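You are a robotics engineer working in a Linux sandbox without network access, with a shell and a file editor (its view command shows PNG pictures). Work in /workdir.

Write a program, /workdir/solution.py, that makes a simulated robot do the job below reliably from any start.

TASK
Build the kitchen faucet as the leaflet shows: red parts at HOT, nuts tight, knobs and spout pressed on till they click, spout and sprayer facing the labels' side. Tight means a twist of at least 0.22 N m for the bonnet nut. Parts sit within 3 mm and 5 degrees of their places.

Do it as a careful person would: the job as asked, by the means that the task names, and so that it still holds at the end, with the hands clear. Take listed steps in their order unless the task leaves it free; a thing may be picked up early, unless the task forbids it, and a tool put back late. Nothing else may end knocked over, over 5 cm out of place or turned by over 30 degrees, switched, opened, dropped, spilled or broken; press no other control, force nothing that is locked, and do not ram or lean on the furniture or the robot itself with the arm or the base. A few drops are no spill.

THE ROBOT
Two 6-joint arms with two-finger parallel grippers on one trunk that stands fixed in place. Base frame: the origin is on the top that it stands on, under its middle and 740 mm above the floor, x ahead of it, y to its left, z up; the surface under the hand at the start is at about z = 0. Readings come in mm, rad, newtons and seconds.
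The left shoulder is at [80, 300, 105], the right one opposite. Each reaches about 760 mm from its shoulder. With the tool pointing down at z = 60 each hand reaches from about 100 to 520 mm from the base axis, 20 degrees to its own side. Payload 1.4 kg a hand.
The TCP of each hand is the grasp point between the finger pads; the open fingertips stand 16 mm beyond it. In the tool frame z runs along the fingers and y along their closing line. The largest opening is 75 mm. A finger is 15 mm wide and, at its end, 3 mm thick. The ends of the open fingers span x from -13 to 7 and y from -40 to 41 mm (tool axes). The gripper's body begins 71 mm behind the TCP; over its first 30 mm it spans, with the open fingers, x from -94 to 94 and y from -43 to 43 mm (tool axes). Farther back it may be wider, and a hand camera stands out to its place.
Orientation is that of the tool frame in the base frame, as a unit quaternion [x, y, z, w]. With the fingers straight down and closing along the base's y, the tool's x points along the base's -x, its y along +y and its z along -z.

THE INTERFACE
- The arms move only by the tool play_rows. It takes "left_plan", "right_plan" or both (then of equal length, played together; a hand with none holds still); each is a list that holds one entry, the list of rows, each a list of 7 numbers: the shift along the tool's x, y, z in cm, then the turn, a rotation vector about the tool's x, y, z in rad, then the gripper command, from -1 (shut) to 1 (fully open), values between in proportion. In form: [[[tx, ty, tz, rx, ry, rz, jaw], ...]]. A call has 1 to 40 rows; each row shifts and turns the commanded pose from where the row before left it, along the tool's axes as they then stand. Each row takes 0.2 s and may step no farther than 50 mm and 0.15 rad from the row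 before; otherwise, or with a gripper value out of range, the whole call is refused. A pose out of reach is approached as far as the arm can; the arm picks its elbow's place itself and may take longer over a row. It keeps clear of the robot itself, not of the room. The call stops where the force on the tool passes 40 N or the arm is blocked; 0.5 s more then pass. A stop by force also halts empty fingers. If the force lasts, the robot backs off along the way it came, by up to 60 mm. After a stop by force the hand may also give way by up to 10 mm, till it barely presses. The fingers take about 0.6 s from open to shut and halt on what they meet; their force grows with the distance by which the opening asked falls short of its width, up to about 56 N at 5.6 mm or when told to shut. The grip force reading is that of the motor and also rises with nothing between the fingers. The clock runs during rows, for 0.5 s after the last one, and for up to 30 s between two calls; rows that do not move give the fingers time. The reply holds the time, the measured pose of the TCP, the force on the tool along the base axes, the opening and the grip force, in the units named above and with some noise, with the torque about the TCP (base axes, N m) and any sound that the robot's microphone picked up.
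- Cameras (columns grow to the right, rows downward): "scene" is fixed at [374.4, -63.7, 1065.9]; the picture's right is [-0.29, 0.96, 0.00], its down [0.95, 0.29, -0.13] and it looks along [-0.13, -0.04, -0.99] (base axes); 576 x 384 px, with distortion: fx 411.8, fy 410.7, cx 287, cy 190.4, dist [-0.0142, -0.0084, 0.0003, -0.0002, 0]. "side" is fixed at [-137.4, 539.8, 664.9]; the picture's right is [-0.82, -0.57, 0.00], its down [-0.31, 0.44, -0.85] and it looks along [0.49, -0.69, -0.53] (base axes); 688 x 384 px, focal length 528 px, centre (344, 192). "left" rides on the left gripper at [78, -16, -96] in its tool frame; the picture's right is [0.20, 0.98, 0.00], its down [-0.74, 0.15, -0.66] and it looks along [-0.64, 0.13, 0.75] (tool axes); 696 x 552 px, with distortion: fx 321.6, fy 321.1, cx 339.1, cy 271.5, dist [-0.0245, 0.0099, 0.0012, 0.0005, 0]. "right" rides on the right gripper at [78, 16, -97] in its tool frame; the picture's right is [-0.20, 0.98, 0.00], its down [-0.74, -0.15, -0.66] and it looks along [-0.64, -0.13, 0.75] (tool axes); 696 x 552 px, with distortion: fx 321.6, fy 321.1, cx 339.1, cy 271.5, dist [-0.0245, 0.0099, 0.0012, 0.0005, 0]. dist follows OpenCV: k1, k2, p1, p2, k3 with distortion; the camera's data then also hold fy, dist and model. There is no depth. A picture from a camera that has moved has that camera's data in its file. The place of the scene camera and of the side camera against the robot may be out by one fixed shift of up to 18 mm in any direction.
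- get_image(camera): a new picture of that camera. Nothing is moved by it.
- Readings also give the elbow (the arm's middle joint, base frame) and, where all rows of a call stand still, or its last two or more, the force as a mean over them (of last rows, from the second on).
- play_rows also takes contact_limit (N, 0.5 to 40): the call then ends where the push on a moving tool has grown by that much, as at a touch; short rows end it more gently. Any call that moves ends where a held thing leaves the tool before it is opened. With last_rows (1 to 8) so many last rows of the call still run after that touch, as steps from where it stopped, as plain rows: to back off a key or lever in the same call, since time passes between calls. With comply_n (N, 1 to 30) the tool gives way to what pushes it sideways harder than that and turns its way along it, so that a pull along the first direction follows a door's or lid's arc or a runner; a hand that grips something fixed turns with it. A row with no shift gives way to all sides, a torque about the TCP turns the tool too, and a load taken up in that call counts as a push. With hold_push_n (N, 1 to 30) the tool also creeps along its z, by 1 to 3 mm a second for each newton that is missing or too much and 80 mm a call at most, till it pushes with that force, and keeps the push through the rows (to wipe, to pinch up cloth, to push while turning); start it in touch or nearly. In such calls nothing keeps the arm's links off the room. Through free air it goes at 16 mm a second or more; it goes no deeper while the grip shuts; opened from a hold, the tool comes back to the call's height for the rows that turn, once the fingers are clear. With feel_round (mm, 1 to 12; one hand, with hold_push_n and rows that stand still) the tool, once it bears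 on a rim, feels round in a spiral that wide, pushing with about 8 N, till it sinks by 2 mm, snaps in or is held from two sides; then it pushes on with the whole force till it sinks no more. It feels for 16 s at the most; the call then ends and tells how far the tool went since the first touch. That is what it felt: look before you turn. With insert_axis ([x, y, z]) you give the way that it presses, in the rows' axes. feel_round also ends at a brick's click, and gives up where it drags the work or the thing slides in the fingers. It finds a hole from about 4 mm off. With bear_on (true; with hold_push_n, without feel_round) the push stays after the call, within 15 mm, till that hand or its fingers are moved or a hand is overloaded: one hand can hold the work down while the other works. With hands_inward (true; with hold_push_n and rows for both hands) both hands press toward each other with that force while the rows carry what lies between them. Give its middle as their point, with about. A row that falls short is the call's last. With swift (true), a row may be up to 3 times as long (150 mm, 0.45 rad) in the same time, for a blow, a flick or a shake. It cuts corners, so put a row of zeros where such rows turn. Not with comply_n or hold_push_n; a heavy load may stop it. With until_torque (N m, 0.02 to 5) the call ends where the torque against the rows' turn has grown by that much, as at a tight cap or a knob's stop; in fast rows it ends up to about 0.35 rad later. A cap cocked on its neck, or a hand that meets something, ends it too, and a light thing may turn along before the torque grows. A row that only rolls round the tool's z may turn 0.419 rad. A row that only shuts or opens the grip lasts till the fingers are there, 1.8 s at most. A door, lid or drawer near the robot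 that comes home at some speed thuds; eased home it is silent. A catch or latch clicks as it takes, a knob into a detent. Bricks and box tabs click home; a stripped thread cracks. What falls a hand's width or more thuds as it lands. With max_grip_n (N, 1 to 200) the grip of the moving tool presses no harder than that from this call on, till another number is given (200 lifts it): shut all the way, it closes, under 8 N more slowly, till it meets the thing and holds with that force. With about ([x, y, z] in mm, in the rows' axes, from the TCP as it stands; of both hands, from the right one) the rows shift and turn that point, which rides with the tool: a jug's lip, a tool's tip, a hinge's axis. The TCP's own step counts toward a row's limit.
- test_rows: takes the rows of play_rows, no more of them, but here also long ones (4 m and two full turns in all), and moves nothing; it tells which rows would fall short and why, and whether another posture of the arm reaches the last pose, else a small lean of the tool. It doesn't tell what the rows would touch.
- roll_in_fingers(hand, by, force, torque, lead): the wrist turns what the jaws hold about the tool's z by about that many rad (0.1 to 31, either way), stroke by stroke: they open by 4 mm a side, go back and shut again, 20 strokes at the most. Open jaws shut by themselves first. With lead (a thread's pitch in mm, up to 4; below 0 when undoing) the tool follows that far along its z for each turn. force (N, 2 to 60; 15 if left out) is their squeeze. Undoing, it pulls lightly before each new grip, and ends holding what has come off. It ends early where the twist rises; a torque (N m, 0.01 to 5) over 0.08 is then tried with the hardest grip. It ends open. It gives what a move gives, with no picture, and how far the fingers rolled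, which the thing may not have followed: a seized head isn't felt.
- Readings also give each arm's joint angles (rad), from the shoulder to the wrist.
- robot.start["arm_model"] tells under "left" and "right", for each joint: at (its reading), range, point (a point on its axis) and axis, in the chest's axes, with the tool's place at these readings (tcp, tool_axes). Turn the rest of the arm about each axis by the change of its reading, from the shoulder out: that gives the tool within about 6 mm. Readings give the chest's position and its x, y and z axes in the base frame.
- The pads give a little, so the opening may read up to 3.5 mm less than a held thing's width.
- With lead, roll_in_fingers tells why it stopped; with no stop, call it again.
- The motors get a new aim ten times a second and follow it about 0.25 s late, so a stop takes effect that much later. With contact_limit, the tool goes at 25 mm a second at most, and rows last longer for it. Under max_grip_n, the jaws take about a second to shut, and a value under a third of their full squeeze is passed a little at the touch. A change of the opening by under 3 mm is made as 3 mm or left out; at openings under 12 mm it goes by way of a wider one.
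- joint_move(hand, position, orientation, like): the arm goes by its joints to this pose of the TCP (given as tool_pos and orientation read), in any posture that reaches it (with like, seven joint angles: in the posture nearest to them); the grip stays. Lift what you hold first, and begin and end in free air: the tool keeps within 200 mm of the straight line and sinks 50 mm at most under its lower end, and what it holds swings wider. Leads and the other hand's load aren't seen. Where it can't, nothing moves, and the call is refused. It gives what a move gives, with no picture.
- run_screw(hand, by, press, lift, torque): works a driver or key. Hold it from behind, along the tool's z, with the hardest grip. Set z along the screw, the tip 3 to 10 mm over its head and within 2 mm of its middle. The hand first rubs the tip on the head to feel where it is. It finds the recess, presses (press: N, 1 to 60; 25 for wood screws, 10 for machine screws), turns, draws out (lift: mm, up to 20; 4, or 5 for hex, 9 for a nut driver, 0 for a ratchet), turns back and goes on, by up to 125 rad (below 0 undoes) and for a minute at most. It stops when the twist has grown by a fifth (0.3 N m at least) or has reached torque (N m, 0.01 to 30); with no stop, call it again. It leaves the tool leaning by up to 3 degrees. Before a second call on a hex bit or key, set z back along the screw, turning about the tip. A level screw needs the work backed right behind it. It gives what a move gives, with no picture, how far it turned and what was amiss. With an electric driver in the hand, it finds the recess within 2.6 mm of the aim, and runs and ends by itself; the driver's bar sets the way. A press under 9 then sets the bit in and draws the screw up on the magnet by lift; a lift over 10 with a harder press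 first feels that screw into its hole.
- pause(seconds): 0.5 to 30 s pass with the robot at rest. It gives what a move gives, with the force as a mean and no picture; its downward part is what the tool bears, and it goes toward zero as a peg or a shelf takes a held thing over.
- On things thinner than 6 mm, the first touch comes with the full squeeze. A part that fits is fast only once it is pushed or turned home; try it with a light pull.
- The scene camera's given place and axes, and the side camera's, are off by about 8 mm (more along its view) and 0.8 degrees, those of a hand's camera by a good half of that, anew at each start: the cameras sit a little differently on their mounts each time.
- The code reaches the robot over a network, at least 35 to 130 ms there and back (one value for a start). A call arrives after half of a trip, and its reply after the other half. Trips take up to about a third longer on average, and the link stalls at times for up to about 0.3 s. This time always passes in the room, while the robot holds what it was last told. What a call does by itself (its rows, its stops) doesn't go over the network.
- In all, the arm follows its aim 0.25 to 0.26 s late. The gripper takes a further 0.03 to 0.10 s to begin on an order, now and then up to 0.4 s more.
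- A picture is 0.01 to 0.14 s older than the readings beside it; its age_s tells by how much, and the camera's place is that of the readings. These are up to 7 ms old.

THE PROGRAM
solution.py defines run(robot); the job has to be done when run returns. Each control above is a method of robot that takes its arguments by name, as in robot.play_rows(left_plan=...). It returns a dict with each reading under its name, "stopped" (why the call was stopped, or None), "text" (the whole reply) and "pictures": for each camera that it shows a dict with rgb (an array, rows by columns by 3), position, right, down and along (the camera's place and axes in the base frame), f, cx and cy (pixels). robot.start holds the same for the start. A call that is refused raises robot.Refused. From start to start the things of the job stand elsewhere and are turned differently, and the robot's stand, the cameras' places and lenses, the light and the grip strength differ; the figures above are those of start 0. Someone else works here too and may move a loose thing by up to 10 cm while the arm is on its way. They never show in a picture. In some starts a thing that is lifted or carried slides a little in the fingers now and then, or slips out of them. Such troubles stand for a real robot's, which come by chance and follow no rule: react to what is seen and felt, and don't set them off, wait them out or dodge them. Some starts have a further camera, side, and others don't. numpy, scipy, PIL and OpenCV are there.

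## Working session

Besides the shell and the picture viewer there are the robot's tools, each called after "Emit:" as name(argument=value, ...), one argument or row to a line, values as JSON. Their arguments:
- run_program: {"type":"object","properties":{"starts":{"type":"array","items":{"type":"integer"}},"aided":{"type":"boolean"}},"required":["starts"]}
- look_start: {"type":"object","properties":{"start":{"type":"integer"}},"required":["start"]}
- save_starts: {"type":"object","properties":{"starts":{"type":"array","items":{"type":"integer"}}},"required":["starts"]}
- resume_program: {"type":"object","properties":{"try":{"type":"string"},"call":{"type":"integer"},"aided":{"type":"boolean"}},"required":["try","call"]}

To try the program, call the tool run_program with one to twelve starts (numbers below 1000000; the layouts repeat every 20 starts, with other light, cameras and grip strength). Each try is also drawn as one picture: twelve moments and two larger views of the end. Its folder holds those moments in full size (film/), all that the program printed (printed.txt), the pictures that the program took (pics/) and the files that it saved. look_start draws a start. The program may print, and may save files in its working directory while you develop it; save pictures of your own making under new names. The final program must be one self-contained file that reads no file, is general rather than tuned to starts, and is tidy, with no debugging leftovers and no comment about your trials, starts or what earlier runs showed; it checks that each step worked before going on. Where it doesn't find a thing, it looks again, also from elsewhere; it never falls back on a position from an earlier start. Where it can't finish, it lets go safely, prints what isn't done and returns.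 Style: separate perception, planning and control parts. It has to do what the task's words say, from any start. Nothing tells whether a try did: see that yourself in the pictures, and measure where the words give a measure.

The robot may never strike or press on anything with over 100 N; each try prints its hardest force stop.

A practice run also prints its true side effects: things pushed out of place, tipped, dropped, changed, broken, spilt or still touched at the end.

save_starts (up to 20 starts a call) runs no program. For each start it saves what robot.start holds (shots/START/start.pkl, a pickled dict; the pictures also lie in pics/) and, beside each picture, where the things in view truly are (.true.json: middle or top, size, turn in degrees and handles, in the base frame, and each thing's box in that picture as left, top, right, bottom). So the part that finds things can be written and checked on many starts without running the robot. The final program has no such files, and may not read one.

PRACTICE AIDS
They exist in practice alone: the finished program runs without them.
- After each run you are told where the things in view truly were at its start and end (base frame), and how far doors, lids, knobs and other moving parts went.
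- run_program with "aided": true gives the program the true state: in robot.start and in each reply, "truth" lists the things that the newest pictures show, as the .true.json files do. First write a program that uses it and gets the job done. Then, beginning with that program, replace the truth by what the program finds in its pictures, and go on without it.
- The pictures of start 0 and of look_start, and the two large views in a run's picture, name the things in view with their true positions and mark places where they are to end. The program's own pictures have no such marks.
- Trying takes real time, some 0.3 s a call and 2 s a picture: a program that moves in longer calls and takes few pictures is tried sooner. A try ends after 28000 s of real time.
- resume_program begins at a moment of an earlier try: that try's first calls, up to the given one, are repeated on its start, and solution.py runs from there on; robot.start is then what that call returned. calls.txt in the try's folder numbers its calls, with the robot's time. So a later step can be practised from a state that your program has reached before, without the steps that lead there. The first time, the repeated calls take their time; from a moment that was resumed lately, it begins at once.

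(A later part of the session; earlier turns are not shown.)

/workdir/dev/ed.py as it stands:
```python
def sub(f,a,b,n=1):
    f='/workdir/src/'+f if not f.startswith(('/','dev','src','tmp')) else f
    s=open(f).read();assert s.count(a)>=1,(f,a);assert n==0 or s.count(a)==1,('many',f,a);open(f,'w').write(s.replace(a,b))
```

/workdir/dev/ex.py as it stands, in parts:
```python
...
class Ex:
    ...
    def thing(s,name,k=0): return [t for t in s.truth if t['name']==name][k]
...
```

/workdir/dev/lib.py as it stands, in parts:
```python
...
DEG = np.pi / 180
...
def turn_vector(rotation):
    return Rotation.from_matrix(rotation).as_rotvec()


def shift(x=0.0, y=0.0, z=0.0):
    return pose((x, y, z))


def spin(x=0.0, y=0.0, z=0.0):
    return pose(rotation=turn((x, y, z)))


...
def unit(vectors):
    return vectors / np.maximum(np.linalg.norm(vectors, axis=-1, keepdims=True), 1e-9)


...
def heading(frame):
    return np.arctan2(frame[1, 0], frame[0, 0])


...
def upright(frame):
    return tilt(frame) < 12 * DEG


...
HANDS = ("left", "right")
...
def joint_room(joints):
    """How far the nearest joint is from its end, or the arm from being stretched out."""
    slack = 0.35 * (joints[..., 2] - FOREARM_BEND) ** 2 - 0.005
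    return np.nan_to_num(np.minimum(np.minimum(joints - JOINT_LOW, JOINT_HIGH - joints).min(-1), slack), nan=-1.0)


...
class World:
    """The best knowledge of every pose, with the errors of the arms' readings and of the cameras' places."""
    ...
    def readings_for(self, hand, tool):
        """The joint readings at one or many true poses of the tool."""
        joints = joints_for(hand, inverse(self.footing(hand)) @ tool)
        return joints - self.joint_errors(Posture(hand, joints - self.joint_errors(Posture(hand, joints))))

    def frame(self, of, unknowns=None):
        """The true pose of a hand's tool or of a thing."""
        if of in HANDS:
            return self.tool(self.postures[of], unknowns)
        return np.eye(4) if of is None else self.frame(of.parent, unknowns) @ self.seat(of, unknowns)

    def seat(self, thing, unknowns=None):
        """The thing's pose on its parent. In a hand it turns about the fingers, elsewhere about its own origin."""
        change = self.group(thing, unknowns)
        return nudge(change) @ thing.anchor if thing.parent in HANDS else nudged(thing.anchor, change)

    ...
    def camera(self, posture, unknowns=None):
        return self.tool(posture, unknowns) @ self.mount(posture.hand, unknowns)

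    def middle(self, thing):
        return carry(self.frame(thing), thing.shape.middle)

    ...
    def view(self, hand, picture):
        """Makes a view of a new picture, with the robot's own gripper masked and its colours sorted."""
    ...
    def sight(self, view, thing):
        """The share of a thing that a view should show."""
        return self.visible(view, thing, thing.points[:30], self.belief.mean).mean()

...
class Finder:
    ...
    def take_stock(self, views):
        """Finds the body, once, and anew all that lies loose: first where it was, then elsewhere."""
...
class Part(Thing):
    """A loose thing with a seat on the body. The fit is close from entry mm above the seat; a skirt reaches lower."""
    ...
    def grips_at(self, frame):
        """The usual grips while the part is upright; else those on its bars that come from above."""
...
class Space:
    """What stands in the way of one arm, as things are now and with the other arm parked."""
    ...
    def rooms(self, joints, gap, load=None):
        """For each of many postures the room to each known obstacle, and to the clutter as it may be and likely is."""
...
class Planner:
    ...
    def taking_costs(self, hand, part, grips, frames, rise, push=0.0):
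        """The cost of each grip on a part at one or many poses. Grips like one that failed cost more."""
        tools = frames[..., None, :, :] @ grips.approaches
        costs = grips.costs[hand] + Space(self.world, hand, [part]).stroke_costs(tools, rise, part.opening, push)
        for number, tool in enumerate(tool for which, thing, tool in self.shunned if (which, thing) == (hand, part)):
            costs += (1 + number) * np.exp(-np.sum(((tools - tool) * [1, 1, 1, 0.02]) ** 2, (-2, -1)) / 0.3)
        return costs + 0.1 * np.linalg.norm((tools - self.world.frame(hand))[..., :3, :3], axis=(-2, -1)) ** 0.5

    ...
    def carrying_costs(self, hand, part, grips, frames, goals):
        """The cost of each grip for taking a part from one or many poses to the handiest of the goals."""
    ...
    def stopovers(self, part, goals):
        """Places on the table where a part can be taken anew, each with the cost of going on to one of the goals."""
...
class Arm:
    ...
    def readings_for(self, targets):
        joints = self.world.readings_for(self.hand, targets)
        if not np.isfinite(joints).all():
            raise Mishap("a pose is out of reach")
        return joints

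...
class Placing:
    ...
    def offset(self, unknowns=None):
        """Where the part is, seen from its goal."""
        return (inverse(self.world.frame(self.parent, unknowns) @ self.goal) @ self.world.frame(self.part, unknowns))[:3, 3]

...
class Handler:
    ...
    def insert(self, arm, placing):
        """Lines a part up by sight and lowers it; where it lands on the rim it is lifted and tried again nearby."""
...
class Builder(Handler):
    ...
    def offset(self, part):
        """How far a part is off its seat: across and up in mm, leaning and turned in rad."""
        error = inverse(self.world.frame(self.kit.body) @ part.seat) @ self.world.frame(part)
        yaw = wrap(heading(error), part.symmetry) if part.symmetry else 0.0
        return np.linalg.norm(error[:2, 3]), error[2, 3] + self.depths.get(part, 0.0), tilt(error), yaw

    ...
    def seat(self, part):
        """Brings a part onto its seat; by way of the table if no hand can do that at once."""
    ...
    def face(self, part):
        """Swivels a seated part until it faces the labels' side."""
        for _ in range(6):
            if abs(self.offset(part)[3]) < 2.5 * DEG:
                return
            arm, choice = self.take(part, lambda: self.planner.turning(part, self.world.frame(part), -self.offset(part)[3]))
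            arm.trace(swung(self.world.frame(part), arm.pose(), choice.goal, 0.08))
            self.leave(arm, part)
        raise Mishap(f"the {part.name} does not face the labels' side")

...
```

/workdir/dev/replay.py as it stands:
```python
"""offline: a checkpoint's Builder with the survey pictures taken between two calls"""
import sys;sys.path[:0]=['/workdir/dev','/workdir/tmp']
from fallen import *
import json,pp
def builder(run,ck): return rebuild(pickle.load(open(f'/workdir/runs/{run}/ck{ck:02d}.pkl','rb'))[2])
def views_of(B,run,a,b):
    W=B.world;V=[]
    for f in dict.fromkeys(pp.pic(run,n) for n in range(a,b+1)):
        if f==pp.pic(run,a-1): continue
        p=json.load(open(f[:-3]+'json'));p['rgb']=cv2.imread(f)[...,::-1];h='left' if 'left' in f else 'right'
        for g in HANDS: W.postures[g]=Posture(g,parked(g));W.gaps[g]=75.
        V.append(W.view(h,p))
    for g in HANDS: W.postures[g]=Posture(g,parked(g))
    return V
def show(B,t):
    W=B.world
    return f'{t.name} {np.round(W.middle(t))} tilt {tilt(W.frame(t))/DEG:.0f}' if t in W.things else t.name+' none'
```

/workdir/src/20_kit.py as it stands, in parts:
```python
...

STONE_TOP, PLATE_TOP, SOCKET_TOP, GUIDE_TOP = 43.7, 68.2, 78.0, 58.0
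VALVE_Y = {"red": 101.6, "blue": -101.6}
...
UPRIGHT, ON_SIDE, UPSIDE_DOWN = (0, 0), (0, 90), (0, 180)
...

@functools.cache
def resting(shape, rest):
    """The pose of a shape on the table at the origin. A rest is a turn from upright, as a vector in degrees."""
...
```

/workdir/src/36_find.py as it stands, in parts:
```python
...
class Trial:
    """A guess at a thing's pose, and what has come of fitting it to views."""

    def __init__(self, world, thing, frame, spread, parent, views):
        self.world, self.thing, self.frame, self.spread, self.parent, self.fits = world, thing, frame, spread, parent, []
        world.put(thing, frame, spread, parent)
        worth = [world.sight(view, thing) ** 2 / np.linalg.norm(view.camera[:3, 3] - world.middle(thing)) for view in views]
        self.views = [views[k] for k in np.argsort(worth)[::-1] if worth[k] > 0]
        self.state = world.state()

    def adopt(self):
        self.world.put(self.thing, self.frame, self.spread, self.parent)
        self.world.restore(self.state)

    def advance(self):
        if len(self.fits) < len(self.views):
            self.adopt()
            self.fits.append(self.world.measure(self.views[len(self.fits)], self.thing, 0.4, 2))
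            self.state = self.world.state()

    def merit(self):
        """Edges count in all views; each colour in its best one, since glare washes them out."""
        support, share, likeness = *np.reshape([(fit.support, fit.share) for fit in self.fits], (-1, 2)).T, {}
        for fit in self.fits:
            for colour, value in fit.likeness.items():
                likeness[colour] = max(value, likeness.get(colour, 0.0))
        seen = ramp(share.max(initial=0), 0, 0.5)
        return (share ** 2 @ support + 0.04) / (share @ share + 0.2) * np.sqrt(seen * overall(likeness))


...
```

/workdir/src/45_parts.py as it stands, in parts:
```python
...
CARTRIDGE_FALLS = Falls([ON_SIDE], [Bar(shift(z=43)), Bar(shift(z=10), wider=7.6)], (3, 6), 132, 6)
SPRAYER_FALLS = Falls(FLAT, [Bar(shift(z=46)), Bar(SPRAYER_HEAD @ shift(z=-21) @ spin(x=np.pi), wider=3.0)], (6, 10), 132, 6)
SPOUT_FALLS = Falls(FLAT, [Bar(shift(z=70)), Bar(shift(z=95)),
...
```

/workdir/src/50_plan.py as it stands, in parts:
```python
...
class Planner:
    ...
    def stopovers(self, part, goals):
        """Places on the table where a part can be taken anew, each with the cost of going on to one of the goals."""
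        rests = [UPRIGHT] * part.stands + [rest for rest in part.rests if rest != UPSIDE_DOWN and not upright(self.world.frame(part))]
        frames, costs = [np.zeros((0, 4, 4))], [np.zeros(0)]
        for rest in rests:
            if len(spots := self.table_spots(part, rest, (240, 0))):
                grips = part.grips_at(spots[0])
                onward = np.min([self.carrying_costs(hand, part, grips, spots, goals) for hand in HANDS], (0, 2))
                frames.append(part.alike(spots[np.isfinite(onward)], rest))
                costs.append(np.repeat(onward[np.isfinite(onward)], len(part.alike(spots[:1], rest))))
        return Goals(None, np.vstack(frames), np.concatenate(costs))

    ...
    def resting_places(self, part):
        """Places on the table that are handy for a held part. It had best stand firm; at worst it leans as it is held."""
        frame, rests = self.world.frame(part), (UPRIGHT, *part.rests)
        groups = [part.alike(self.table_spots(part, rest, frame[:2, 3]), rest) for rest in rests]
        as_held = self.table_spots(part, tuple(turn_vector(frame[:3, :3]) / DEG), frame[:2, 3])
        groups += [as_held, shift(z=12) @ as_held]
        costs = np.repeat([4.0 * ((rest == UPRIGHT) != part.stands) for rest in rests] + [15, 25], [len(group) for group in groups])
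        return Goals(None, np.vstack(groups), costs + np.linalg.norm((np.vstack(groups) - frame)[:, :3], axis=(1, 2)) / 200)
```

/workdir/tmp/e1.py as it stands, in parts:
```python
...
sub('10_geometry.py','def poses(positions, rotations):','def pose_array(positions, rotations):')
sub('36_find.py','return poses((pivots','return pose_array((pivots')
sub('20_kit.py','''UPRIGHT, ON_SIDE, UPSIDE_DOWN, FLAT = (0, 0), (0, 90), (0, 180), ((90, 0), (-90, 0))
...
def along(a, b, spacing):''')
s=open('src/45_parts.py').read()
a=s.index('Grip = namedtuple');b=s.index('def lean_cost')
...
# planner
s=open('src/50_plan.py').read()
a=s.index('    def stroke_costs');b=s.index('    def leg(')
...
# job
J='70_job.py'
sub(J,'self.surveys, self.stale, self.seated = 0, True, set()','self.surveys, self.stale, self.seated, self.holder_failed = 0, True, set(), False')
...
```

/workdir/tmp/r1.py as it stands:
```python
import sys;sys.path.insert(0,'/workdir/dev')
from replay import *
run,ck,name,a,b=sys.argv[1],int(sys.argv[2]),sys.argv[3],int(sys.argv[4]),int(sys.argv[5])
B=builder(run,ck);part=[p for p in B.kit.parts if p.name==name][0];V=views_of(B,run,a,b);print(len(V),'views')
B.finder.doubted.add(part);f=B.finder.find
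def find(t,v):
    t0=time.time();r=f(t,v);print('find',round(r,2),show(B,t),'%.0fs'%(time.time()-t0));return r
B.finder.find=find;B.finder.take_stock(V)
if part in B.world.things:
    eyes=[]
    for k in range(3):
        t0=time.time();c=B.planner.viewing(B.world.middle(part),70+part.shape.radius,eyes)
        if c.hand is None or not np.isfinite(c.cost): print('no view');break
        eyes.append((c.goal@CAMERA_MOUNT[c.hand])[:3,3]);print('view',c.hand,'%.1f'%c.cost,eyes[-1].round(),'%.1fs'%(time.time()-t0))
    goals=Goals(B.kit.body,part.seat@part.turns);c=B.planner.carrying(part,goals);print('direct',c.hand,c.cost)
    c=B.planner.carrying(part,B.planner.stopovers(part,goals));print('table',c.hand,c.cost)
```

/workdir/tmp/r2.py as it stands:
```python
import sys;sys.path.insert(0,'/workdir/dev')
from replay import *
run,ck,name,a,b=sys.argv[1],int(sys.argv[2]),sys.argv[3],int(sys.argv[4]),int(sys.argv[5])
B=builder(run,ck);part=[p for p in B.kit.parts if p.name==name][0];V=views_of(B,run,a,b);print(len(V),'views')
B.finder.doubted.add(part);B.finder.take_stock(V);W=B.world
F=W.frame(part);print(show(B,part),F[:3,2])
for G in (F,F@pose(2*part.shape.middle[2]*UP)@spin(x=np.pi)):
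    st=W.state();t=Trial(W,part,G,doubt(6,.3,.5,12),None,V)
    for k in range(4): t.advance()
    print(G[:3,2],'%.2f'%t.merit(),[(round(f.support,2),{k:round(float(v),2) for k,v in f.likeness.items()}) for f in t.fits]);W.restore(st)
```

```bash
cd /workdir && grep -n "def overall" -A6 src/*.py; grep -n "def likeness" -A12 src/32_belief.py src/30_view.py; grep -n "def knob" -A8 src/20_kit.py; sed -n 48,58p src/20_kit.py
```

```text
src/32_belief.py:135:def overall(likeness):
src/32_belief.py-136-    """One measure for the likeness in all colours; chrome has none of its own."""
src/32_belief.py-137-    return np.exp(np.mean(np.log(np.add(list(likeness.values()), 0.01)))) if likeness else 0.8
src/32_belief.py-138-
src/32_belief.py-139-
src/32_belief.py-140-def spread_out(cells, merits, apart, count):
src/32_belief.py-141-    """The numbers of the best cells, none of them a close neighbour of a better one."""
src/32_belief.py:33:    def likeness(self, unknowns, spots):
src/32_belief.py-34-        """For each colour, how well the picture agrees with the thing's spots of it."""
src/32_belief.py-35-        return {colour: self.view.likeness(colour, self.place(unknowns, points)[0], 1).mean() for colour, points in spots.items()}
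src/32_belief.py-36-
src/32_belief.py-37-    def boldness(self, unknowns):
src/32_belief.py-38-        """The contrast across all of the outline, less what plain ground would give."""
src/32_belief.py-39-        return np.sum(self.view.contrast(self.place(unknowns)[0], self.normals(unknowns), 1.3) - 0.33)
src/32_belief.py-40-
src/32_belief.py-41-    def support(self, unknowns):
src/32_belief.py-42-        """The share of the points that have an edge right where they show; long straight runs count less."""
src/32_belief.py-43-        offsets, _, trust = self.match(unknowns, 2)
src/32_belief.py-44-        shown, normals = self.view.shows(self.place(unknowns)[0]), self.normals(unknowns)
src/32_belief.py-45-        weights = shown / (0.2 + np.mean(np.exp(25 * ((normals @ normals[::3].T) ** 2 - 1)), 1))
--
src/30_view.py:79:    def likeness(self, colour, pixels, blur):
src/30_view.py-80-        key = colour, max(1, round(blur / 2))
src/30_view.py-81-        if key not in self.blurred:
src/30_view.py-82-            self.blurred[key] = cv2.GaussianBlur(self.colours[colour], (0, 0), key[1])
src/30_view.py-83-        return np.where(self.shows(pixels), sample(self.blurred[key], pixels) / 255, 0.3)
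src/30_view.py-84-
src/30_view.py-85-    def normals(self, local, directions):
src/30_view.py-86-        step = unit(self.pixels(local + 0.2 * directions) - self.pixels(local))
src/30_view.py-87-        return np.stack([-step[..., 1], step[..., 0]], -1)
src/30_view.py-88-
src/30_view.py-89-    def edges(self, pixels, normals, window):
src/30_view.py-90-        """For each pixel the likeliest edge along its normal: the offset to it and its contrast."""
src/30_view.py-91-        steps = np.arange(-window - 1.5, window + 1.51, 0.5)
23:def knob(colour):
24-    return Shape(Lathe([(8.2, -0.4), (17.3, -0.4), (17.4, 0.1), (21.3, 1.5), (23.6, 5.9), (23.8, 27.2), (22.5, 32.9),
25-                        (18.9, 33.2), (0, 33.2), (0, 24), (6, 24), (6, 1.8), (8.1, 0.1)], "white"),
26-                 Lathe([(0, 33), (18.9, 33), (18.8, 33.9), (0, 36)], colour))
27-
28-
29-def arc_point(angle):
30-    """A point in the middle of the spout's arc, counted from the top of its riser."""
31-    return np.array([60 * (np.cos(angle) - 1), 0.0, 118 + 60 * np.sin(angle)])
RING = Shape(Lathe([(14.1, 0), (21.6, 0), (22, 8.3), (17.9, 14.6), (14.1, 14.6)], "chrome"))
SPOUT = Shape(Lathe([(0, 0), (9.8, 0), (9.8, 24.5), (0, 24.5)], "brass"),
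              Lathe([(0, 24.5), (13.2, 24.5), (13.2, 43.7), (9.7, 50.5), (0, 50.5)], "chrome"), gooseneck(),
              Lathe([(0, 103), (11, 103), (11, 118), (0, 118)], "chrome", shift(x=-120)))
SPRAYER_HEAD = shift(z=104.2) @ spin(y=79 * DEG)
SPRAYER = Shape(Lathe([(0, 0), (10.1, 0), (10.1, 28.4), (15, 28.4), (15, 33.9), (13.2, 39.8), (14.5, 101), (0, 101)],
                      "black"),
                Lathe([(0, -27.4), (16.7, -27.4), (12.5, 12.5), (0, 12.5)], "black", SPRAYER_HEAD),
                Slab((15, 18.2), (-4.9, 4.9), (61.3, 104.7), "chrome"))
HOLDER_HOLE, HOLDER_FLOOR = 55.0, 6.5
HOLDER = Shape(Slab((-35, 35), (-85, 85), (0, 29.5), "wood", 0, [(0, y, 11.2) for y in (-HOLDER_HOLE, HOLDER_HOLE)]))
```

```bash
cd /workdir && python3 - <<'E'
import sys;sys.path.insert(0,'dev')
from ed import sub
sub('36_find.py','''    """A guess at a thing's pose, and what has come of fitting it to views."""''','''    """A guess at a thing's pose, and what has come of fitting it to the nearest views; one of them faces its top."""''')
sub('36_find.py','''        worth = [world.sight(view, thing) ** 2 / np.linalg.norm(view.camera[:3, 3] - world.middle(thing)) for view in views]
''','''        eyes = np.array([view.camera[:3, 3] for view in views]) - world.middle(thing)
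        worth = np.array([world.sight(view, thing) ** 2 for view in views]) / np.linalg.norm(eyes, axis=1)
        if not upright(world.frame(thing)):
            worth[np.argmax(worth * (unit(eyes) @ world.frame(thing)[:3, 2]))] *= 3
''')
E
python3 build.py; (OMP_NUM_THREADS=1 timeout 550 python3 tmp/r2.py 044_start530 09 "blue knob" 955 999 & OMP_NUM_THREADS=1 timeout 550 python3 tmp/r2.py 044_start530 09 "blue knob" 955 991; wait) | sed 's/np.float64//g'; OMP_NUM_THREADS=1 timeout 550 python3 tmp/r1.py 044_start529 16 "side sprayer" 1609 1649
```

```text
15 views
blue knob [239.  76.  24.] tilt 90 [-0.72 -0.7  -0.01]
[-0.72 -0.7  -0.01] 0.55 [((0.66), {'white': 0.91}), ((0.56), {'white': 0.91}), ((0.6), {'white': 0.94}), ((0.51), {'white': 0.94})]
[0.72 0.7  0.01] 0.15 [((0.44), {'white': 0.9}), ((0.41), {'blue': 0.0, 'white': 0.98}), ((0.61), {'white': 0.85}), ((0.48), {'white': 0.88})]
17 views
blue knob [239.  77.  24.] tilt 90 [-0.71 -0.71 -0.  ]
[-0.71 -0.71 -0.  ] 0.54 [((0.68), {'blue': 0.81, 'white': 0.88}), ((0.62), {'white': 0.93}), ((0.51), {'white': 0.93}), ((0.56), {'white': 0.95})]
[0.71 0.71 0.  ] 0.15 [((0.4), {'white': 0.94}), ((0.44), {'blue': 0.0, 'white': 0.97}), ((0.61), {'white': 0.9}), ((0.49), {'white': 0.76})]
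16 views
find 0.35 side sprayer [ 269. -261.   17.] tilt 90 18s
view right 0.1 [ 152. -244.  229.] 0.2s
view right 0.4 [ 213. -403.  206.] 0.1s
view right 0.6 [ 305. -190.  246.] 0.2s
direct left inf
table left inf
```

```bash
cd /workdir && python3 - <<'E'
import sys;sys.path.insert(0,'dev')
from ed import sub
sub('36_find.py','''        if not upright(world.frame(thing)):
            worth''','''        if not thing.symmetry and not upright(world.frame(thing)):
            worth''')
sub('36_find.py','''    """A guess at a thing's pose, and what has come of fitting it to the nearest views; one of them faces its top."""''','''    """A guess at a thing's pose, and what has come of fitting it to views. A round one's ends differ most end on."""''')
E
python3 build.py; (OMP_NUM_THREADS=1 timeout 550 python3 tmp/r1.py 044_start529 16 "side sprayer" 1609 1649 &  OMP_NUM_THREADS=1 timeout 550 python3 tmp/r1.py 044_start529 16 "side sprayer" 1609 1647; wait)
```

```text
15 views
find 0.41 side sprayer [ 271. -258.   24.] tilt 92 17s
view right 0.1 [ 154. -271.  237.] 0.2s
view right 0.6 [ 210. -118.  213.] 0.2s
view right 0.6 [ 215. -400.  213.] 0.1s
direct left inf
table left inf
16 views
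find 0.35 side sprayer [ 269. -261.   17.] tilt 90 19s
view right 0.1 [ 152. -244.  229.] 0.2s
view right 0.4 [ 213. -403.  206.] 0.2s
view right 0.6 [ 305. -190.  246.] 0.2s
direct left inf
table left inf
```

```bash
cd /workdir && cat > tmp/r3.py <<'E'
import sys;sys.path.insert(0,'/workdir/dev')
from replay import *
run,ck,name,a,b=sys.argv[1],int(sys.argv[2]),sys.argv[3],int(sys.argv[4]),int(sys.argv[5])
B=builder(run,ck);part=[p for p in B.kit.parts if p.name==name][0];V=views_of(B,run,a,b)
B.finder.doubted.add(part);B.finder.take_stock(V);W=B.world;F=W.frame(part);print(show(B,part),F[:3,:3].round(2))
for z in (-21,-23,-25):
  part.falls=part.falls._replace(bars=[part.falls.bars[0],Bar(SPRAYER_HEAD @ shift(z=z) @ spin(x=np.pi),3.0)])
  G=part.grips_at(F);w=np.array([g.wider for g in G.each]);print(z,len(G.each),(w>0).sum())
  S=B.planner.stopovers(part,Goals(B.kit.body,part.seat@ALL_TURNS));print(len(S.frames),'stopovers')
  for h in HANDS:
    c=B.planner.taking_costs(h,part,G,F,part.rise);print(h,'take',np.isfinite(c).sum(),c.min(),'carry',B.planner.carrying_costs(h,part,G,F,S).min())
E
OMP_NUM_THREADS=1 timeout 550 python3 tmp/r3.py 044_start529 16 "side sprayer" 1609 1647
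```

```text
side sprayer [ 271. -258.   24.] tilt 92 [[ 0.1  -0.49 -0.87]
 [ 0.1  -0.86  0.5 ]
 [-0.99 -0.13 -0.04]]
-21 612 400
37 stopovers
left take 20 1.804923929120378 carry inf
right take 150 1.2154130793994267 carry inf
-23 645 433
37 stopovers
left take 22 1.2485087639923098 carry inf
right take 178 1.0793207021009907 carry inf
-25 702 490
37 stopovers
left take 29 1.15800913647652 carry inf
right take 230 1.0483086053977075 carry inf
```

```bash
cd /workdir && python3 - <<'E'
import sys;sys.path.insert(0,'dev')
from ed import sub
sub('20_kit.py','''@functools.cache
def resting(''','''def rest_of(frame):
    return tuple(turn_vector(frame[:3, :3]) / DEG)


@functools.cache
def resting(''')
sub('50_plan.py','''tuple(turn_vector(frame[:3, :3]) / DEG), frame[:2, 3])''','''rest_of(frame), frame[:2, 3])''')
sub('50_plan.py','''        """Places on the table where a part can be taken anew, each with the cost of going on to one of the goals."""
        rests = [UPRIGHT] * part.stands + [rest for rest in part.rests if rest != UPSIDE_DOWN and not upright(self.world.frame(part))]
        frames, costs = [np.zeros((0, 4, 4))], [np.zeros(0)]
        for rest in rests:
''','''        """Places on the table where a part can be taken anew, each with the cost of going on to one of the goals.
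        A fallen part may also be laid down again, at worst just as it lies."""
        frames, costs, rests = [np.zeros((0, 4, 4))], [np.zeros(0)], {UPRIGHT: 0.0} if part.stands else {}
        if not upright(self.world.frame(part)):
            rests |= {rest_of(self.world.frame(part)): 6.0} | {rest: 0.0 for rest in part.rests if rest != UPSIDE_DOWN}
        for rest, extra in rests.items():
''')
sub('50_plan.py','''                onward = np.min([self.carrying_costs(hand, part, grips, spots, goals) for hand in HANDS], (0, 2))''',
'''                onward = extra + np.min([self.carrying_costs(hand, part, grips, spots, goals) for hand in HANDS], (0, 2), initial=np.inf)''')
sub('45_parts.py','''shift(z=-21) @ spin(x=np.pi)''','''shift(z=-23) @ spin(x=np.pi)''')
E
python3 build.py; OMP_NUM_THREADS=1 timeout 550 python3 tmp/r1.py 044_start529 16 "side sprayer" 1609 1647; grep -n "def kinds" -A6 src/*.py; grep -n "def upright" -A3 src/*.py; python3 --version
```

```text
15 views
find 0.41 side sprayer [ 271. -258.   24.] tilt 92 15s
view right 0.1 [ 154. -271.  237.] 0.2s
view right 0.6 [ 210. -118.  213.] 0.1s
view right 0.6 [ 215. -400.  213.] 0.1s
direct left inf
table right 18.686555149848804
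src/10_geometry.py:96:def kinds(rows):
src/10_geometry.py-97-    """The numbers of the rows that differ, and for each row which of those it equals."""
src/10_geometry.py-98-    _, first, back = np.unique(np.round(rows + 1e-7, 3), axis=0, return_index=True, return_inverse=True)
src/10_geometry.py-99-    return first, back.ravel()
src/10_geometry.py-100-
src/10_geometry.py-101-
src/10_geometry.py-102-def scattered(points, count):
src/10_geometry.py:80:def upright(frame):
src/10_geometry.py-81-    return tilt(frame) < 12 * DEG
src/10_geometry.py-82-
src/10_geometry.py-83-
Python 3.13.15
```

```bash
cd /workdir && python3 - <<'E'
import sys;sys.path.insert(0,'dev')
from ed import sub
sub('70_job.py','''        """Swivels a seated part until it faces the labels' side."""
        for _ in range(6):
            if abs(self.offset(part)[3]) < 2.5 * DEG:
''','''        """Swivels a seated part until it faces the labels' side: closely at first, as it is stiff once pressed on."""
        for limit in np.linspace(4 if part in self.depths else 1, 4, 9) * DEG:
            if abs(self.offset(part)[3]) < limit:
''')
E
python3 build.py; grep -n "^def \|^class " dev/lib.py | awk '{print $2}' | sed 's/[(:].*//' | while read n; do c=$(grep -c "\b$n\b" dev/lib.py); [ $c -lt 2 ] && echo unused $n; done; grep -n "^    def " dev/lib.py | awk '{print $3}' | sed 's/(.*//' | sort -u | while read n; do c=$(grep -c "\b$n\b" dev/lib.py); [ $c -lt 2 ] && echo unused method $n; done; grep -o "^[A-Z_, ]* =" dev/lib.py | tr -d '=,' | tr ' ' '\n' | grep . | while read n; do c=$(grep -c "\b$n\b" dev/lib.py); [ $c -lt 2 ] && echo unused const $n; done; python3 -m pyflakes dev/lib.py 2>&1 | head; awk 'length>132' dev/lib.py | wc -l; cat tmp/devsol.py; cat tmp/dropsol.py
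```

```text
unused const PLATE_TOP
python3.13: No module named pyflakes
4
import sys; sys.path.insert(0,'/workdir/dev')
from dbg import *
def run(robot):
    drive(robot)
import sys; sys.path.insert(0,'/workdir/dev')
from dbg import *
def run(robot):
    s=int(os.getcwd().split('start')[-1].split('_')[0])
    drive(robot,drops=(1,2,3,5,7,9,11,12,16)+((0,) if s%2 else ()))
```

```bash
cd /workdir && python3 - <<'E'
import sys;sys.path.insert(0,'dev')
from ed import sub
sub('20_kit.py','''STONE_TOP, PLATE_TOP, SOCKET_TOP, GUIDE_TOP = 43.7, 68.2, 78.0, 58.0''','''STONE_TOP, SOCKET_TOP, GUIDE_TOP = 43.7, 78.0, 58.0''')
E
python3 build.py; grep -n "PLATE_TOP\|link_balls" dev/*.py | grep -v "^dev/lib"; cp tmp/devsol.py solution.py
```

```text
(no output)
```

Emit:
run_program(
  starts=[601,603,604,606,608,619],
)

```text
start 601: the program ran to its end; ended at 1228 s after 675 calls; force stops 1, the hardest at 40 N; side effects: none; picture: runs/045_start601/film.png
truly, at the start (base frame, mm): deck plate middle [294.0, -220.0, 13.0], turned -97.0 degrees; red cartridge middle [228.0, -32.0, 27.0], turned -85.0 degrees; blue cartridge middle [173.0, 104.0, 27.0], turned -179.0 degrees; spout ring middle [247.0, -477.0, 8.0], turned 165.0 degrees; side sprayer middle [167.0, -465.0, 60.0], turned 69.0 degrees; bonnet nut middle [192.0, -113.0, 6.0], turned 23.0 degrees; red knob middle [450.0, -18.0, 19.0], turned 15.0 degrees; bonnet nut middle [169.0, -44.0, 6.0], turned 59.0 degrees; blue knob middle [529.0, 84.0, 19.0], turned -4.0 degrees; spout middle [422.0, -382.0, 101.0], turned -161.0 degrees; panel cover middle [345.0, 245.0, 30.0], turned -180.0 degrees; cover rest middle [345.0, 245.0, 9.0], turned -90.0 degrees; faucet leaflet middle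 [606.0, -306.0, 133.0], turned -90.0 degrees; parts holder middle [390.0, -458.0, 15.0], turned -71.0 degrees; panel leaflet middle [614.0, 520.0, 133.0], turned -90.0 degrees
truly, at the end (base frame, mm): deck plate middle [375.0, -196.0, 58.0], turned -90.0 degrees; red cartridge middle [375.0, -94.0, 80.0], turned -93.0 degrees; blue cartridge middle [375.0, -297.0, 80.0], turned 88.0 degrees; spout ring middle [375.0, -195.0, 78.0], turned -150.0 degrees; side sprayer middle [369.0, -367.0, 89.0], turned -91.0 degrees; bonnet nut middle [375.0, -297.0, 77.0], turned -162.0 degrees; red knob middle [375.0, -94.0, 107.0], turned 28.0 degrees; bonnet nut middle [375.0, -93.0, 77.0], turned -33.0 degrees; blue knob middle [375.0, -297.0, 107.0], turned -79.0 degrees; spout middle [316.0, -195.0, 149.0], turned -90.0 degrees; parts holder middle [389.0, -459.0, 15.0], turned -72.0 degrees
DONE surveys 4 | seat deck plate: the jaws missed the deck plate | seat deck plate: stopped in row 6 (right hand): the force on the tool passed its limit at 40 N (the readings a

start 603: the program ran to its end; ended at 1213 s after 615 calls; force stops 0; side effects: none; picture: runs/045_start603/film.png
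truly, at the start (base frame, mm): deck plate middle [183.0, -95.0, 13.0], turned -136.0 degrees; red cartridge middle [355.0, 224.0, 27.0], turned 99.0 degrees; blue cartridge middle [210.0, 213.0, 27.0], turned -21.0 degrees; spout ring middle [195.0, -291.0, 8.0], turned 132.0 degrees; side sprayer middle [289.0, -357.0, 60.0], turned 148.0 degrees; bonnet nut middle [274.0, 262.0, 6.0], turned 23.0 degrees; red knob middle [316.0, 120.0, 19.0], turned 88.0 degrees; bonnet nut middle [191.0, 156.0, 6.0], turned -161.0 degrees; blue knob middle [440.0, 251.0, 19.0], turned 20.0 degrees; spout middle [387.0, -250.0, 100.0], turned -178.0 degrees; parts holder middle [334.0, -313.0, 15.0], turned -88.0 degrees; panel cover middle [295.0, 395.0, 30.0], turned -180.0 degrees; cover rest middle [295.0, 395.0, 9.0], turned -90.0 degrees; faucet leaflet middle [564.0, -47.0, 133.0], turned -90.0 degrees; panel leaflet middle [564.0, 670.0, 133.0], turned -90.0 degrees
truly, at the end (base frame, mm): deck plate middle [326.0, -44.0, 58.0], turned -90.0 degrees; red cartridge middle [325.0, 57.0, 80.0], turned 88.0 degrees; blue cartridge middle [325.0, -146.0, 80.0], turned -92.0 degrees; spout ring middle [325.0, -45.0, 78.0], turned 12.0 degrees; side sprayer middle [319.0, -218.0, 89.0], turned -90.0 degrees; bonnet nut middle [325.0, 57.0, 77.0], turned -117.0 degrees; red knob middle [325.0, 57.0, 107.0], turned 177.0 degrees; bonnet nut middle [325.0, -147.0, 77.0], turned 137.0 degrees; blue knob middle [325.0, -146.0, 107.0], turned -40.0 degrees; spout middle [266.0, -45.0, 149.0], turned -90.0 degrees; panel cover middle [295.0, 395.0, 30.0], turned -180.0 degrees; cover rest middle [295.0, 395.0, 9.0], turned -90.0 degrees
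DONE surveys 2 | seat deck plate: the deck plate is stuck, or slid in the fingers

start 604: the program ran to its end; ended at 1195 s after 647 calls; force stops 0; side effects: none; picture: runs/045_start604/film.png
truly, at the start (base frame, mm): deck plate middle [186.0, -126.0, 13.0], turned 61.0 degrees; red cartridge middle [281.0, 165.0, 27.0], turned -110.0 degrees; blue cartridge middle [319.0, -43.0, 27.0], turned -164.0 degrees; spout ring middle [209.0, -350.0, 8.0], turned 57.0 degrees; side sprayer middle [426.0, -404.0, 60.0], turned -112.0 degrees; bonnet nut middle [251.0, 93.0, 6.0], turned -44.0 degrees; red knob middle [403.0, 141.0, 19.0], turned -180.0 degrees; bonnet nut middle [349.0, 272.0, 6.0], turned 161.0 degrees; blue knob middle [446.0, 242.0, 19.0], turned 42.0 degrees; spout middle [451.0, -272.0, 101.0], turned 173.0 degrees; parts holder middle [388.0, -325.0, 15.0], turned -97.0 degrees; panel cover middle [345.0, 395.0, 30.0], turned -180.0 degrees; cover rest middle [345.0, 395.0, 9.0], turned -90.0 degrees; faucet leaflet middle [607.0, -90.0, 133.0], turned -90.0 degrees; panel leaflet middle [614.0, 670.0, 133.0], turned -90.0 degrees
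truly, at the end (base frame, mm): deck plate middle [375.0, -44.0, 58.0], turned 90.0 degrees; blue cartridge middle [375.0, -147.0, 80.0], turned -92.0 degrees; spout ring middle [375.0, -45.0, 78.0], turned 13.0 degrees; side sprayer middle [370.0, -217.0, 89.0], turned -90.0 degrees; bonnet nut middle [375.0, -147.0, 77.0], turned -123.0 degrees; red knob middle [375.0, 57.0, 107.0], turned -106.0 degrees; bonnet nut middle [375.0, 57.0, 77.0], turned 11.0 degrees; blue knob middle [375.0, -147.0, 107.0], turned -5.0 degrees; spout middle [316.0, -46.0, 149.0], turned -89.0 degrees; panel cover middle [345.0, 395.0, 30.0], turned -180.0 degrees; cover rest middle [345.0, 395.0, 9.0], turned -90.0 degrees
DONE surveys 1 |

start 606: the program ran to its end; ended at 1208 s after 612 calls; force stops 0; side effects: none; picture: runs/045_start606/film.png
truly, at the start (base frame, mm): deck plate middle [255.0, -90.0, 13.0], turned -91.0 degrees; red cartridge middle [136.0, -14.0, 27.0], turned 162.0 degrees; blue cartridge middle [312.0, -138.0, 27.0], turned 3.0 degrees; spout ring middle [156.0, -229.0, 8.0], turned 108.0 degrees; side sprayer middle [271.0, -384.0, 66.0], turned -12.0 degrees; bonnet nut middle [277.0, 113.0, 6.0], turned 63.0 degrees; red knob middle [350.0, 92.0, 19.0], turned -63.0 degrees; bonnet nut middle [359.0, 214.0, 6.0], turned 15.0 degrees; blue knob middle [438.0, 207.0, 19.0], turned -39.0 degrees; spout middle [359.0, -287.0, 101.0], turned -162.0 degrees; panel cover middle [345.0, 345.0, 30.0], turned -180.0 degrees; cover rest middle [345.0, 345.0, 9.0], turned -90.0 degrees; faucet leaflet middle [569.0, -179.0, 133.0], turned -96.0 degrees; parts holder middle [325.0, -362.0, 15.0], turned -72.0 degrees; panel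 leaflet middle [614.0, 620.0, 133.0], turned -90.0 degrees
truly, at the end (base frame, mm): deck plate middle [375.0, -96.0, 58.0], turned -90.0 degrees; red cartridge middle [375.0, 6.0, 80.0], turned -93.0 degrees; blue cartridge middle [375.0, -197.0, 80.0], turned -93.0 degrees; spout ring middle [374.0, -95.0, 78.0], turned -117.0 degrees; side sprayer middle [369.0, -267.0, 89.0], turned -90.0 degrees; red knob middle [375.0, 6.0, 107.0], turned -33.0 degrees; blue knob middle [375.0, -197.0, 107.0], turned -174.0 degrees; spout middle [316.0, -96.0, 149.0], turned -89.0 degrees; parts holder middle [325.0, -362.0, 15.0], turned -72.0 degrees; panel cover middle [345.0, 345.0, 30.0], turned -180.0 degrees
DONE surveys 2 |

start 608: the program ran to its end; ended at 1076 s after 537 calls; force stops 0; side effects: none; picture: runs/045_start608/film.png
truly, at the start (base frame, mm): deck plate middle [245.0, -21.0, 13.0], turned -124.0 degrees; red cartridge middle [419.0, 163.0, 27.0], turned 114.0 degrees; blue cartridge middle [445.0, -38.0, 27.0], turned 103.0 degrees; spout ring middle [213.0, -196.0, 8.0], turned -169.0 degrees; side sprayer middle [222.0, -293.0, 60.0], turned -175.0 degrees; bonnet nut middle [203.0, 143.0, 6.0], turned 111.0 degrees; red knob middle [232.0, 211.0, 19.0], turned 168.0 degrees; bonnet nut middle [304.0, 299.0, 6.0], turned 98.0 degrees; blue knob middle [600.0, 267.0, 19.0], turned 137.0 degrees; spout middle [440.0, -218.0, 101.0], turned -173.0 degrees; parts holder middle [393.0, -285.0, 15.0], turned -83.0 degrees; panel cover middle [345.0, 445.0, 30.0], turned -180.0 degrees; cover rest middle [345.0, 445.0, 9.0], turned -90.0 degrees; faucet leaflet middle [613.0, -15.0, 133.0], turned -89.0 degrees
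truly, at the end (base frame, mm): deck plate middle [375.0, 6.0, 58.0], turned -90.0 degrees; red cartridge middle [375.0, 106.0, 80.0], turned -93.0 degrees; blue cartridge middle [375.0, -97.0, 80.0], turned 88.0 degrees; spout ring middle [375.0, 4.0, 78.0], turned 59.0 degrees; side sprayer middle [369.0, -167.0, 89.0], turned -90.0 degrees; bonnet nut middle [375.0, -97.0, 77.0], turned 124.0 degrees; red knob middle [375.0, 106.0, 107.0], turned 54.0 degrees; bonnet nut middle [375.0, 107.0, 77.0], turned 80.0 degrees; blue knob middle [375.0, -97.0, 107.0], turned 101.0 degrees; spout middle [316.0, 6.0, 149.0], turned -91.0 degrees; panel cover middle [345.0, 445.0, 30.0], turned -180.0 degrees; cover rest middle [345.0, 445.0, 9.0], turned -90.0 degrees
DONE surveys 2 | seat blue knob: stopped in row 15 (left hand): the held thing left the tool; the commanded pose is now the mea

start 619: the program ran to its end; ended at 780 s after 429 calls; force stops 0; side effects: none; picture: runs/045_start619/film.png
truly, at the start (base frame, mm): deck plate middle [271.0, -187.0, 13.0], turned -96.0 degrees; red cartridge middle [156.0, -175.0, 27.0], turned -41.0 degrees; blue cartridge middle [175.0, -54.0, 27.0], turned 123.0 degrees; spout ring middle [151.0, -301.0, 8.0], turned 90.0 degrees; side sprayer middle [178.0, -443.0, 66.0], turned -55.0 degrees; bonnet nut middle [171.0, 19.0, 6.0], turned -28.0 degrees; red knob middle [423.0, -21.0, 19.0], turned -102.0 degrees; bonnet nut middle [165.0, 99.0, 6.0], turned 177.0 degrees; blue knob middle [538.0, 32.0, 19.0], turned 58.0 degrees; spout middle [308.0, -431.0, 101.0], turned 155.0 degrees; panel cover middle [345.0, 245.0, 30.0], turned -180.0 degrees; cover rest middle [345.0, 245.0,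 9.0], turned -90.0 degrees; faucet leaflet middle [571.0, -295.0, 133.0], turned -93.0 degrees; parts holder middle [232.0, -463.0, 15.0], turned -115.0 degrees; panel leaflet middle [614.0, 520.0, 133.0], turned -90.0 degrees
truly, at the end (base frame, mm): deck plate middle [376.0, -196.0, 58.0], turned -90.0 degrees; spout ring middle [151.0, -301.0, 8.0], turned 90.0 degrees; side sprayer middle [178.0, -443.0, 66.0], turned -55.0 degrees; bonnet nut middle [375.0, -297.0, 77.0], turned 148.0 degrees; red knob middle [375.0, -94.0, 107.0], turned -102.0 degrees; bonnet nut middle [375.0, -93.0, 77.0], turned -140.0 degrees; blue knob middle [375.0, -296.0, 107.0], turned 13.0 degrees; spout middle [308.0, -431.0, 101.0], turned 155.0 degrees; parts holder middle [232.0, -463.0, 15.0], turned -115.0 degrees
FAILED at [11] surveys 2 | seat spout ring: no hand gets at the spout ring | seat spout ring: no hand gets at the spout ring | seat spout ring: no hand gets at the spout ring | seat spout ring: no hand gets at the spout ring | seat spout ring: no hand gets at the spout ring | seat spout ring: no hand gets at the spout ring | seat spout ring: no hand gets at the spout ring | seat spout ring: no hand gets at the spout ring
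```

```bash
cd /workdir; a=$(grep "STEP 11" runs/045_start619/log.txt | sed 's/\[\([0-9]*\).*/\1/'); ./lg 045_start619 $a 9999 k | cut -c1-200 | head -24; a=$(grep "STEP 11" runs/038_start419/log.txt | sed 's/\[\([0-9]*\).*/\1/'); ./lg 038_start419 $a $((a+40)) r | cut -c1-200 | head; cat > tmp/r4.py <<'E'
import sys;sys.path.insert(0,'/workdir/dev')
from replay import *
run,ck,name=sys.argv[1],int(sys.argv[2]),sys.argv[3]
B=builder(run,ck);W=B.world;part=[p for p in B.kit.parts if p.name==name][0];F=W.frame(part);print(show(B,part));G=part.grips
for h in HANDS:
    S=Space(W,h,[part]);names=['stand']+[t.name for t in W.things if t.parent not in HANDS and t is not part]+['table','other arm','own arm']
    T=F@G.approaches;J=W.readings_for(h,np.array([shift(z=z)@T for z in np.linspace(0,part.rise,3)]));jr=joint_room(J).min(0)
    rows=[]
    for i in np.where(jr>-0.05)[0]:
        k,p,l=S.rooms(J[:,i],part.opening);m=k.min(1);rows.append((min(m.min()+2,(jr[i]+.005)*200),round(jr[i],3),round(m.min(),1),names[m.argmin()],round(heading(T[i])/DEG),round(np.arccos(-T[i][2,2])/DEG),(J[0,i]/DEG).round()))
    print(h,len(rows));[print('  ',*r[1:]) for r in sorted(rows,key=lambda r:-r[0])[:8]]
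    print(h,'take',np.sort(B.planner.taking_costs(h,part,G,F,part.rise))[:4])
E
python3 tmp/r4.py 045_start619 11 "spout ring"; python3 tmp/r4.py 038_start419 11 "spout ring"
```

```text
382 left blue knob [0.6 1.2 0.4 0.0]
382 STEP 11 seat spout ring
382 plan spout ring -> body left inf 0s
382 plan spout ring -> table left inf 0s
382 plan spout ring -> body left inf 0s
382 !! seat spout ring: no hand gets at the spout ring
417 stock body [374.5 -197.3] -0 | holder [230.4 -464.1] 65 | spout [280.0 -487.0] -116 | side sprayer [180.5 -440.7] 33 | spout ring [150.1 -301.8] -0
417 plan spout ring -> body left inf 0s
417 plan spout ring -> table left inf 0s
417 plan spout ring -> body left inf 0s
417 !! seat spout ring: no hand gets at the spout ring
419 plan spout ring -> body left inf 0s
419 plan spout ring -> table left inf 0s
419 plan spout ring -> body left inf 0s
419 !! seat spout ring: no hand gets at the spout ring
421 plan spout ring -> body left inf 0s
421 plan spout ring -> table left inf 0s
421 plan spout ring -> body left inf 0s
421 !! seat spout ring: no hand gets at the spout ring
423 plan spout ring -> body left inf 0s
423 plan spout ring -> table left inf 0s
423 plan spout ring -> body left inf 0s
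423 !! seat spout ring: no hand gets at the spout ring
425 plan spout ring -> body left inf 0s
475 left blue knob [0.8 1.1 0.4 0.0]
475 STEP 11 seat spout ring
475 plan spout ring -> body right 9.9 0s
475 plan spout ring -> table right 10.7 0s
475 plan spout ring -> body right 9.9 0s
475 route r [36, 5]
477 plan spout ring -> body right 10.0 0s
477 tight r [3] stand@11
483 felt [1.0 0.5 -0.3] [0.1 0.1 0.1] F [0.5, 1.4, 0.2]
483 reached spout ring right cost 10.0 pitch 15 head -45 lean -15 [2.0 -2.0 19.7] goal None miss [1.0 0.5 -0.3]
spout ring [ 150. -302.    7.] tilt 0
left 11
   0.119 -23.1 stand 60 46 [-74.  57.  52.  36. 122.  38.]
   0.243 -27.5 stand 75 46 [-77.  50.  65.  23. 111.  23.]
   0.309 -27.7 stand 90 46 [-79.  47.  71.  17.  99.  10.]
   0.12 -27.7 stand 90 38 [-80.  55.  52.  36.  98.  11.]
   0.068 -29.7 stand 75 38 [-78.  58.  45.  42. 108.  25.]
   0.126 -31.3 stand 105 38 [-82.  55.  53.  35.  87.  -3.]
   0.316 -31.3 stand 105 46 [-82.  47.  71.  17.  86.  -3.]
   0.084 -39.8 stand 120 38 [-84.  57.  47.  40.  77. -17.]
left take [inf inf inf inf]
right 98
   0.361 -2.9 own arm 120 15 [-28. -15. 147.  62.  84.  29.]
   0.362 -6.0 spout 135 15 [-21. -12. 145.  62.  85.  21.]
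   0.401 -6.9 own arm 135 0 [-13. -30. 151.  59.  91.  29.]
   0.361 -12.9 stand 150 15 [-14.  -9. 143.  62.  87.  13.]
   0.354 -16.2 own arm 105 15 [-35. -19. 149.  62.  82.  36.]
   0.361 -16.2 stand -120 15 [ 29. -15. 147.  62.  98. -32.]
   0.362 -16.7 stand 150 10 [ -3. -41. 154.  59.  95.  24.]
   0.354 -18.3 own arm -105 15 [ 36. -19. 149.  62. 100. -40.]
right take [inf inf inf inf]
spout ring [ 150. -302.    7.] tilt 0
left 10
   0.104 -23.6 stand 60 46 [-74.  58.  50.  38. 123.  38.]
   0.226 -27.5 stand 75 46 [-76.  51.  63.  25. 112.  24.]
   0.292 -28.4 stand 90 46 [-79.  48.  69.  19. 100.  10.]
   0.107 -28.4 stand 90 38 [-79.  56.  50.  37.  98.  11.]
   0.056 -29.8 stand 75 38 [-77.  60.  43.  44. 108.  25.]
   0.112 -31.8 stand 105 38 [-81.  56.  51.  37.  88.  -2.]
   0.298 -31.8 stand 105 46 [-81.  48.  70.  18.  87.  -2.]
   0.072 -40.3 stand 120 38 [-83.  58.  45.  42.  78. -16.]
left take [inf inf inf inf]
right 98
   0.361 -3.8 own arm 120 15 [-28. -15. 147.  62.  84.  29.]
   0.362 -6.6 spout 135 15 [-21. -12. 145.  62.  85.  21.]
   0.401 -7.8 own arm 135 0 [-13. -30. 151.  59.  91.  29.]
   0.362 -13.1 stand 150 15 [-14.  -9. 143.  62.  87.  13.]
   0.362 -16.2 stand 150 10 [ -3. -41. 154.  59.  96.  25.]
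   0.361 -16.3 stand -120 15 [ 29. -15. 147.  62.  98. -32.]
   0.354 -17.1 own arm 105 15 [-35. -19. 150.  62.  82.  36.]
   0.354 -18.6 own arm -105 15 [ 36. -19. 149.  62. 100. -40.]
right take [inf inf inf inf]
```

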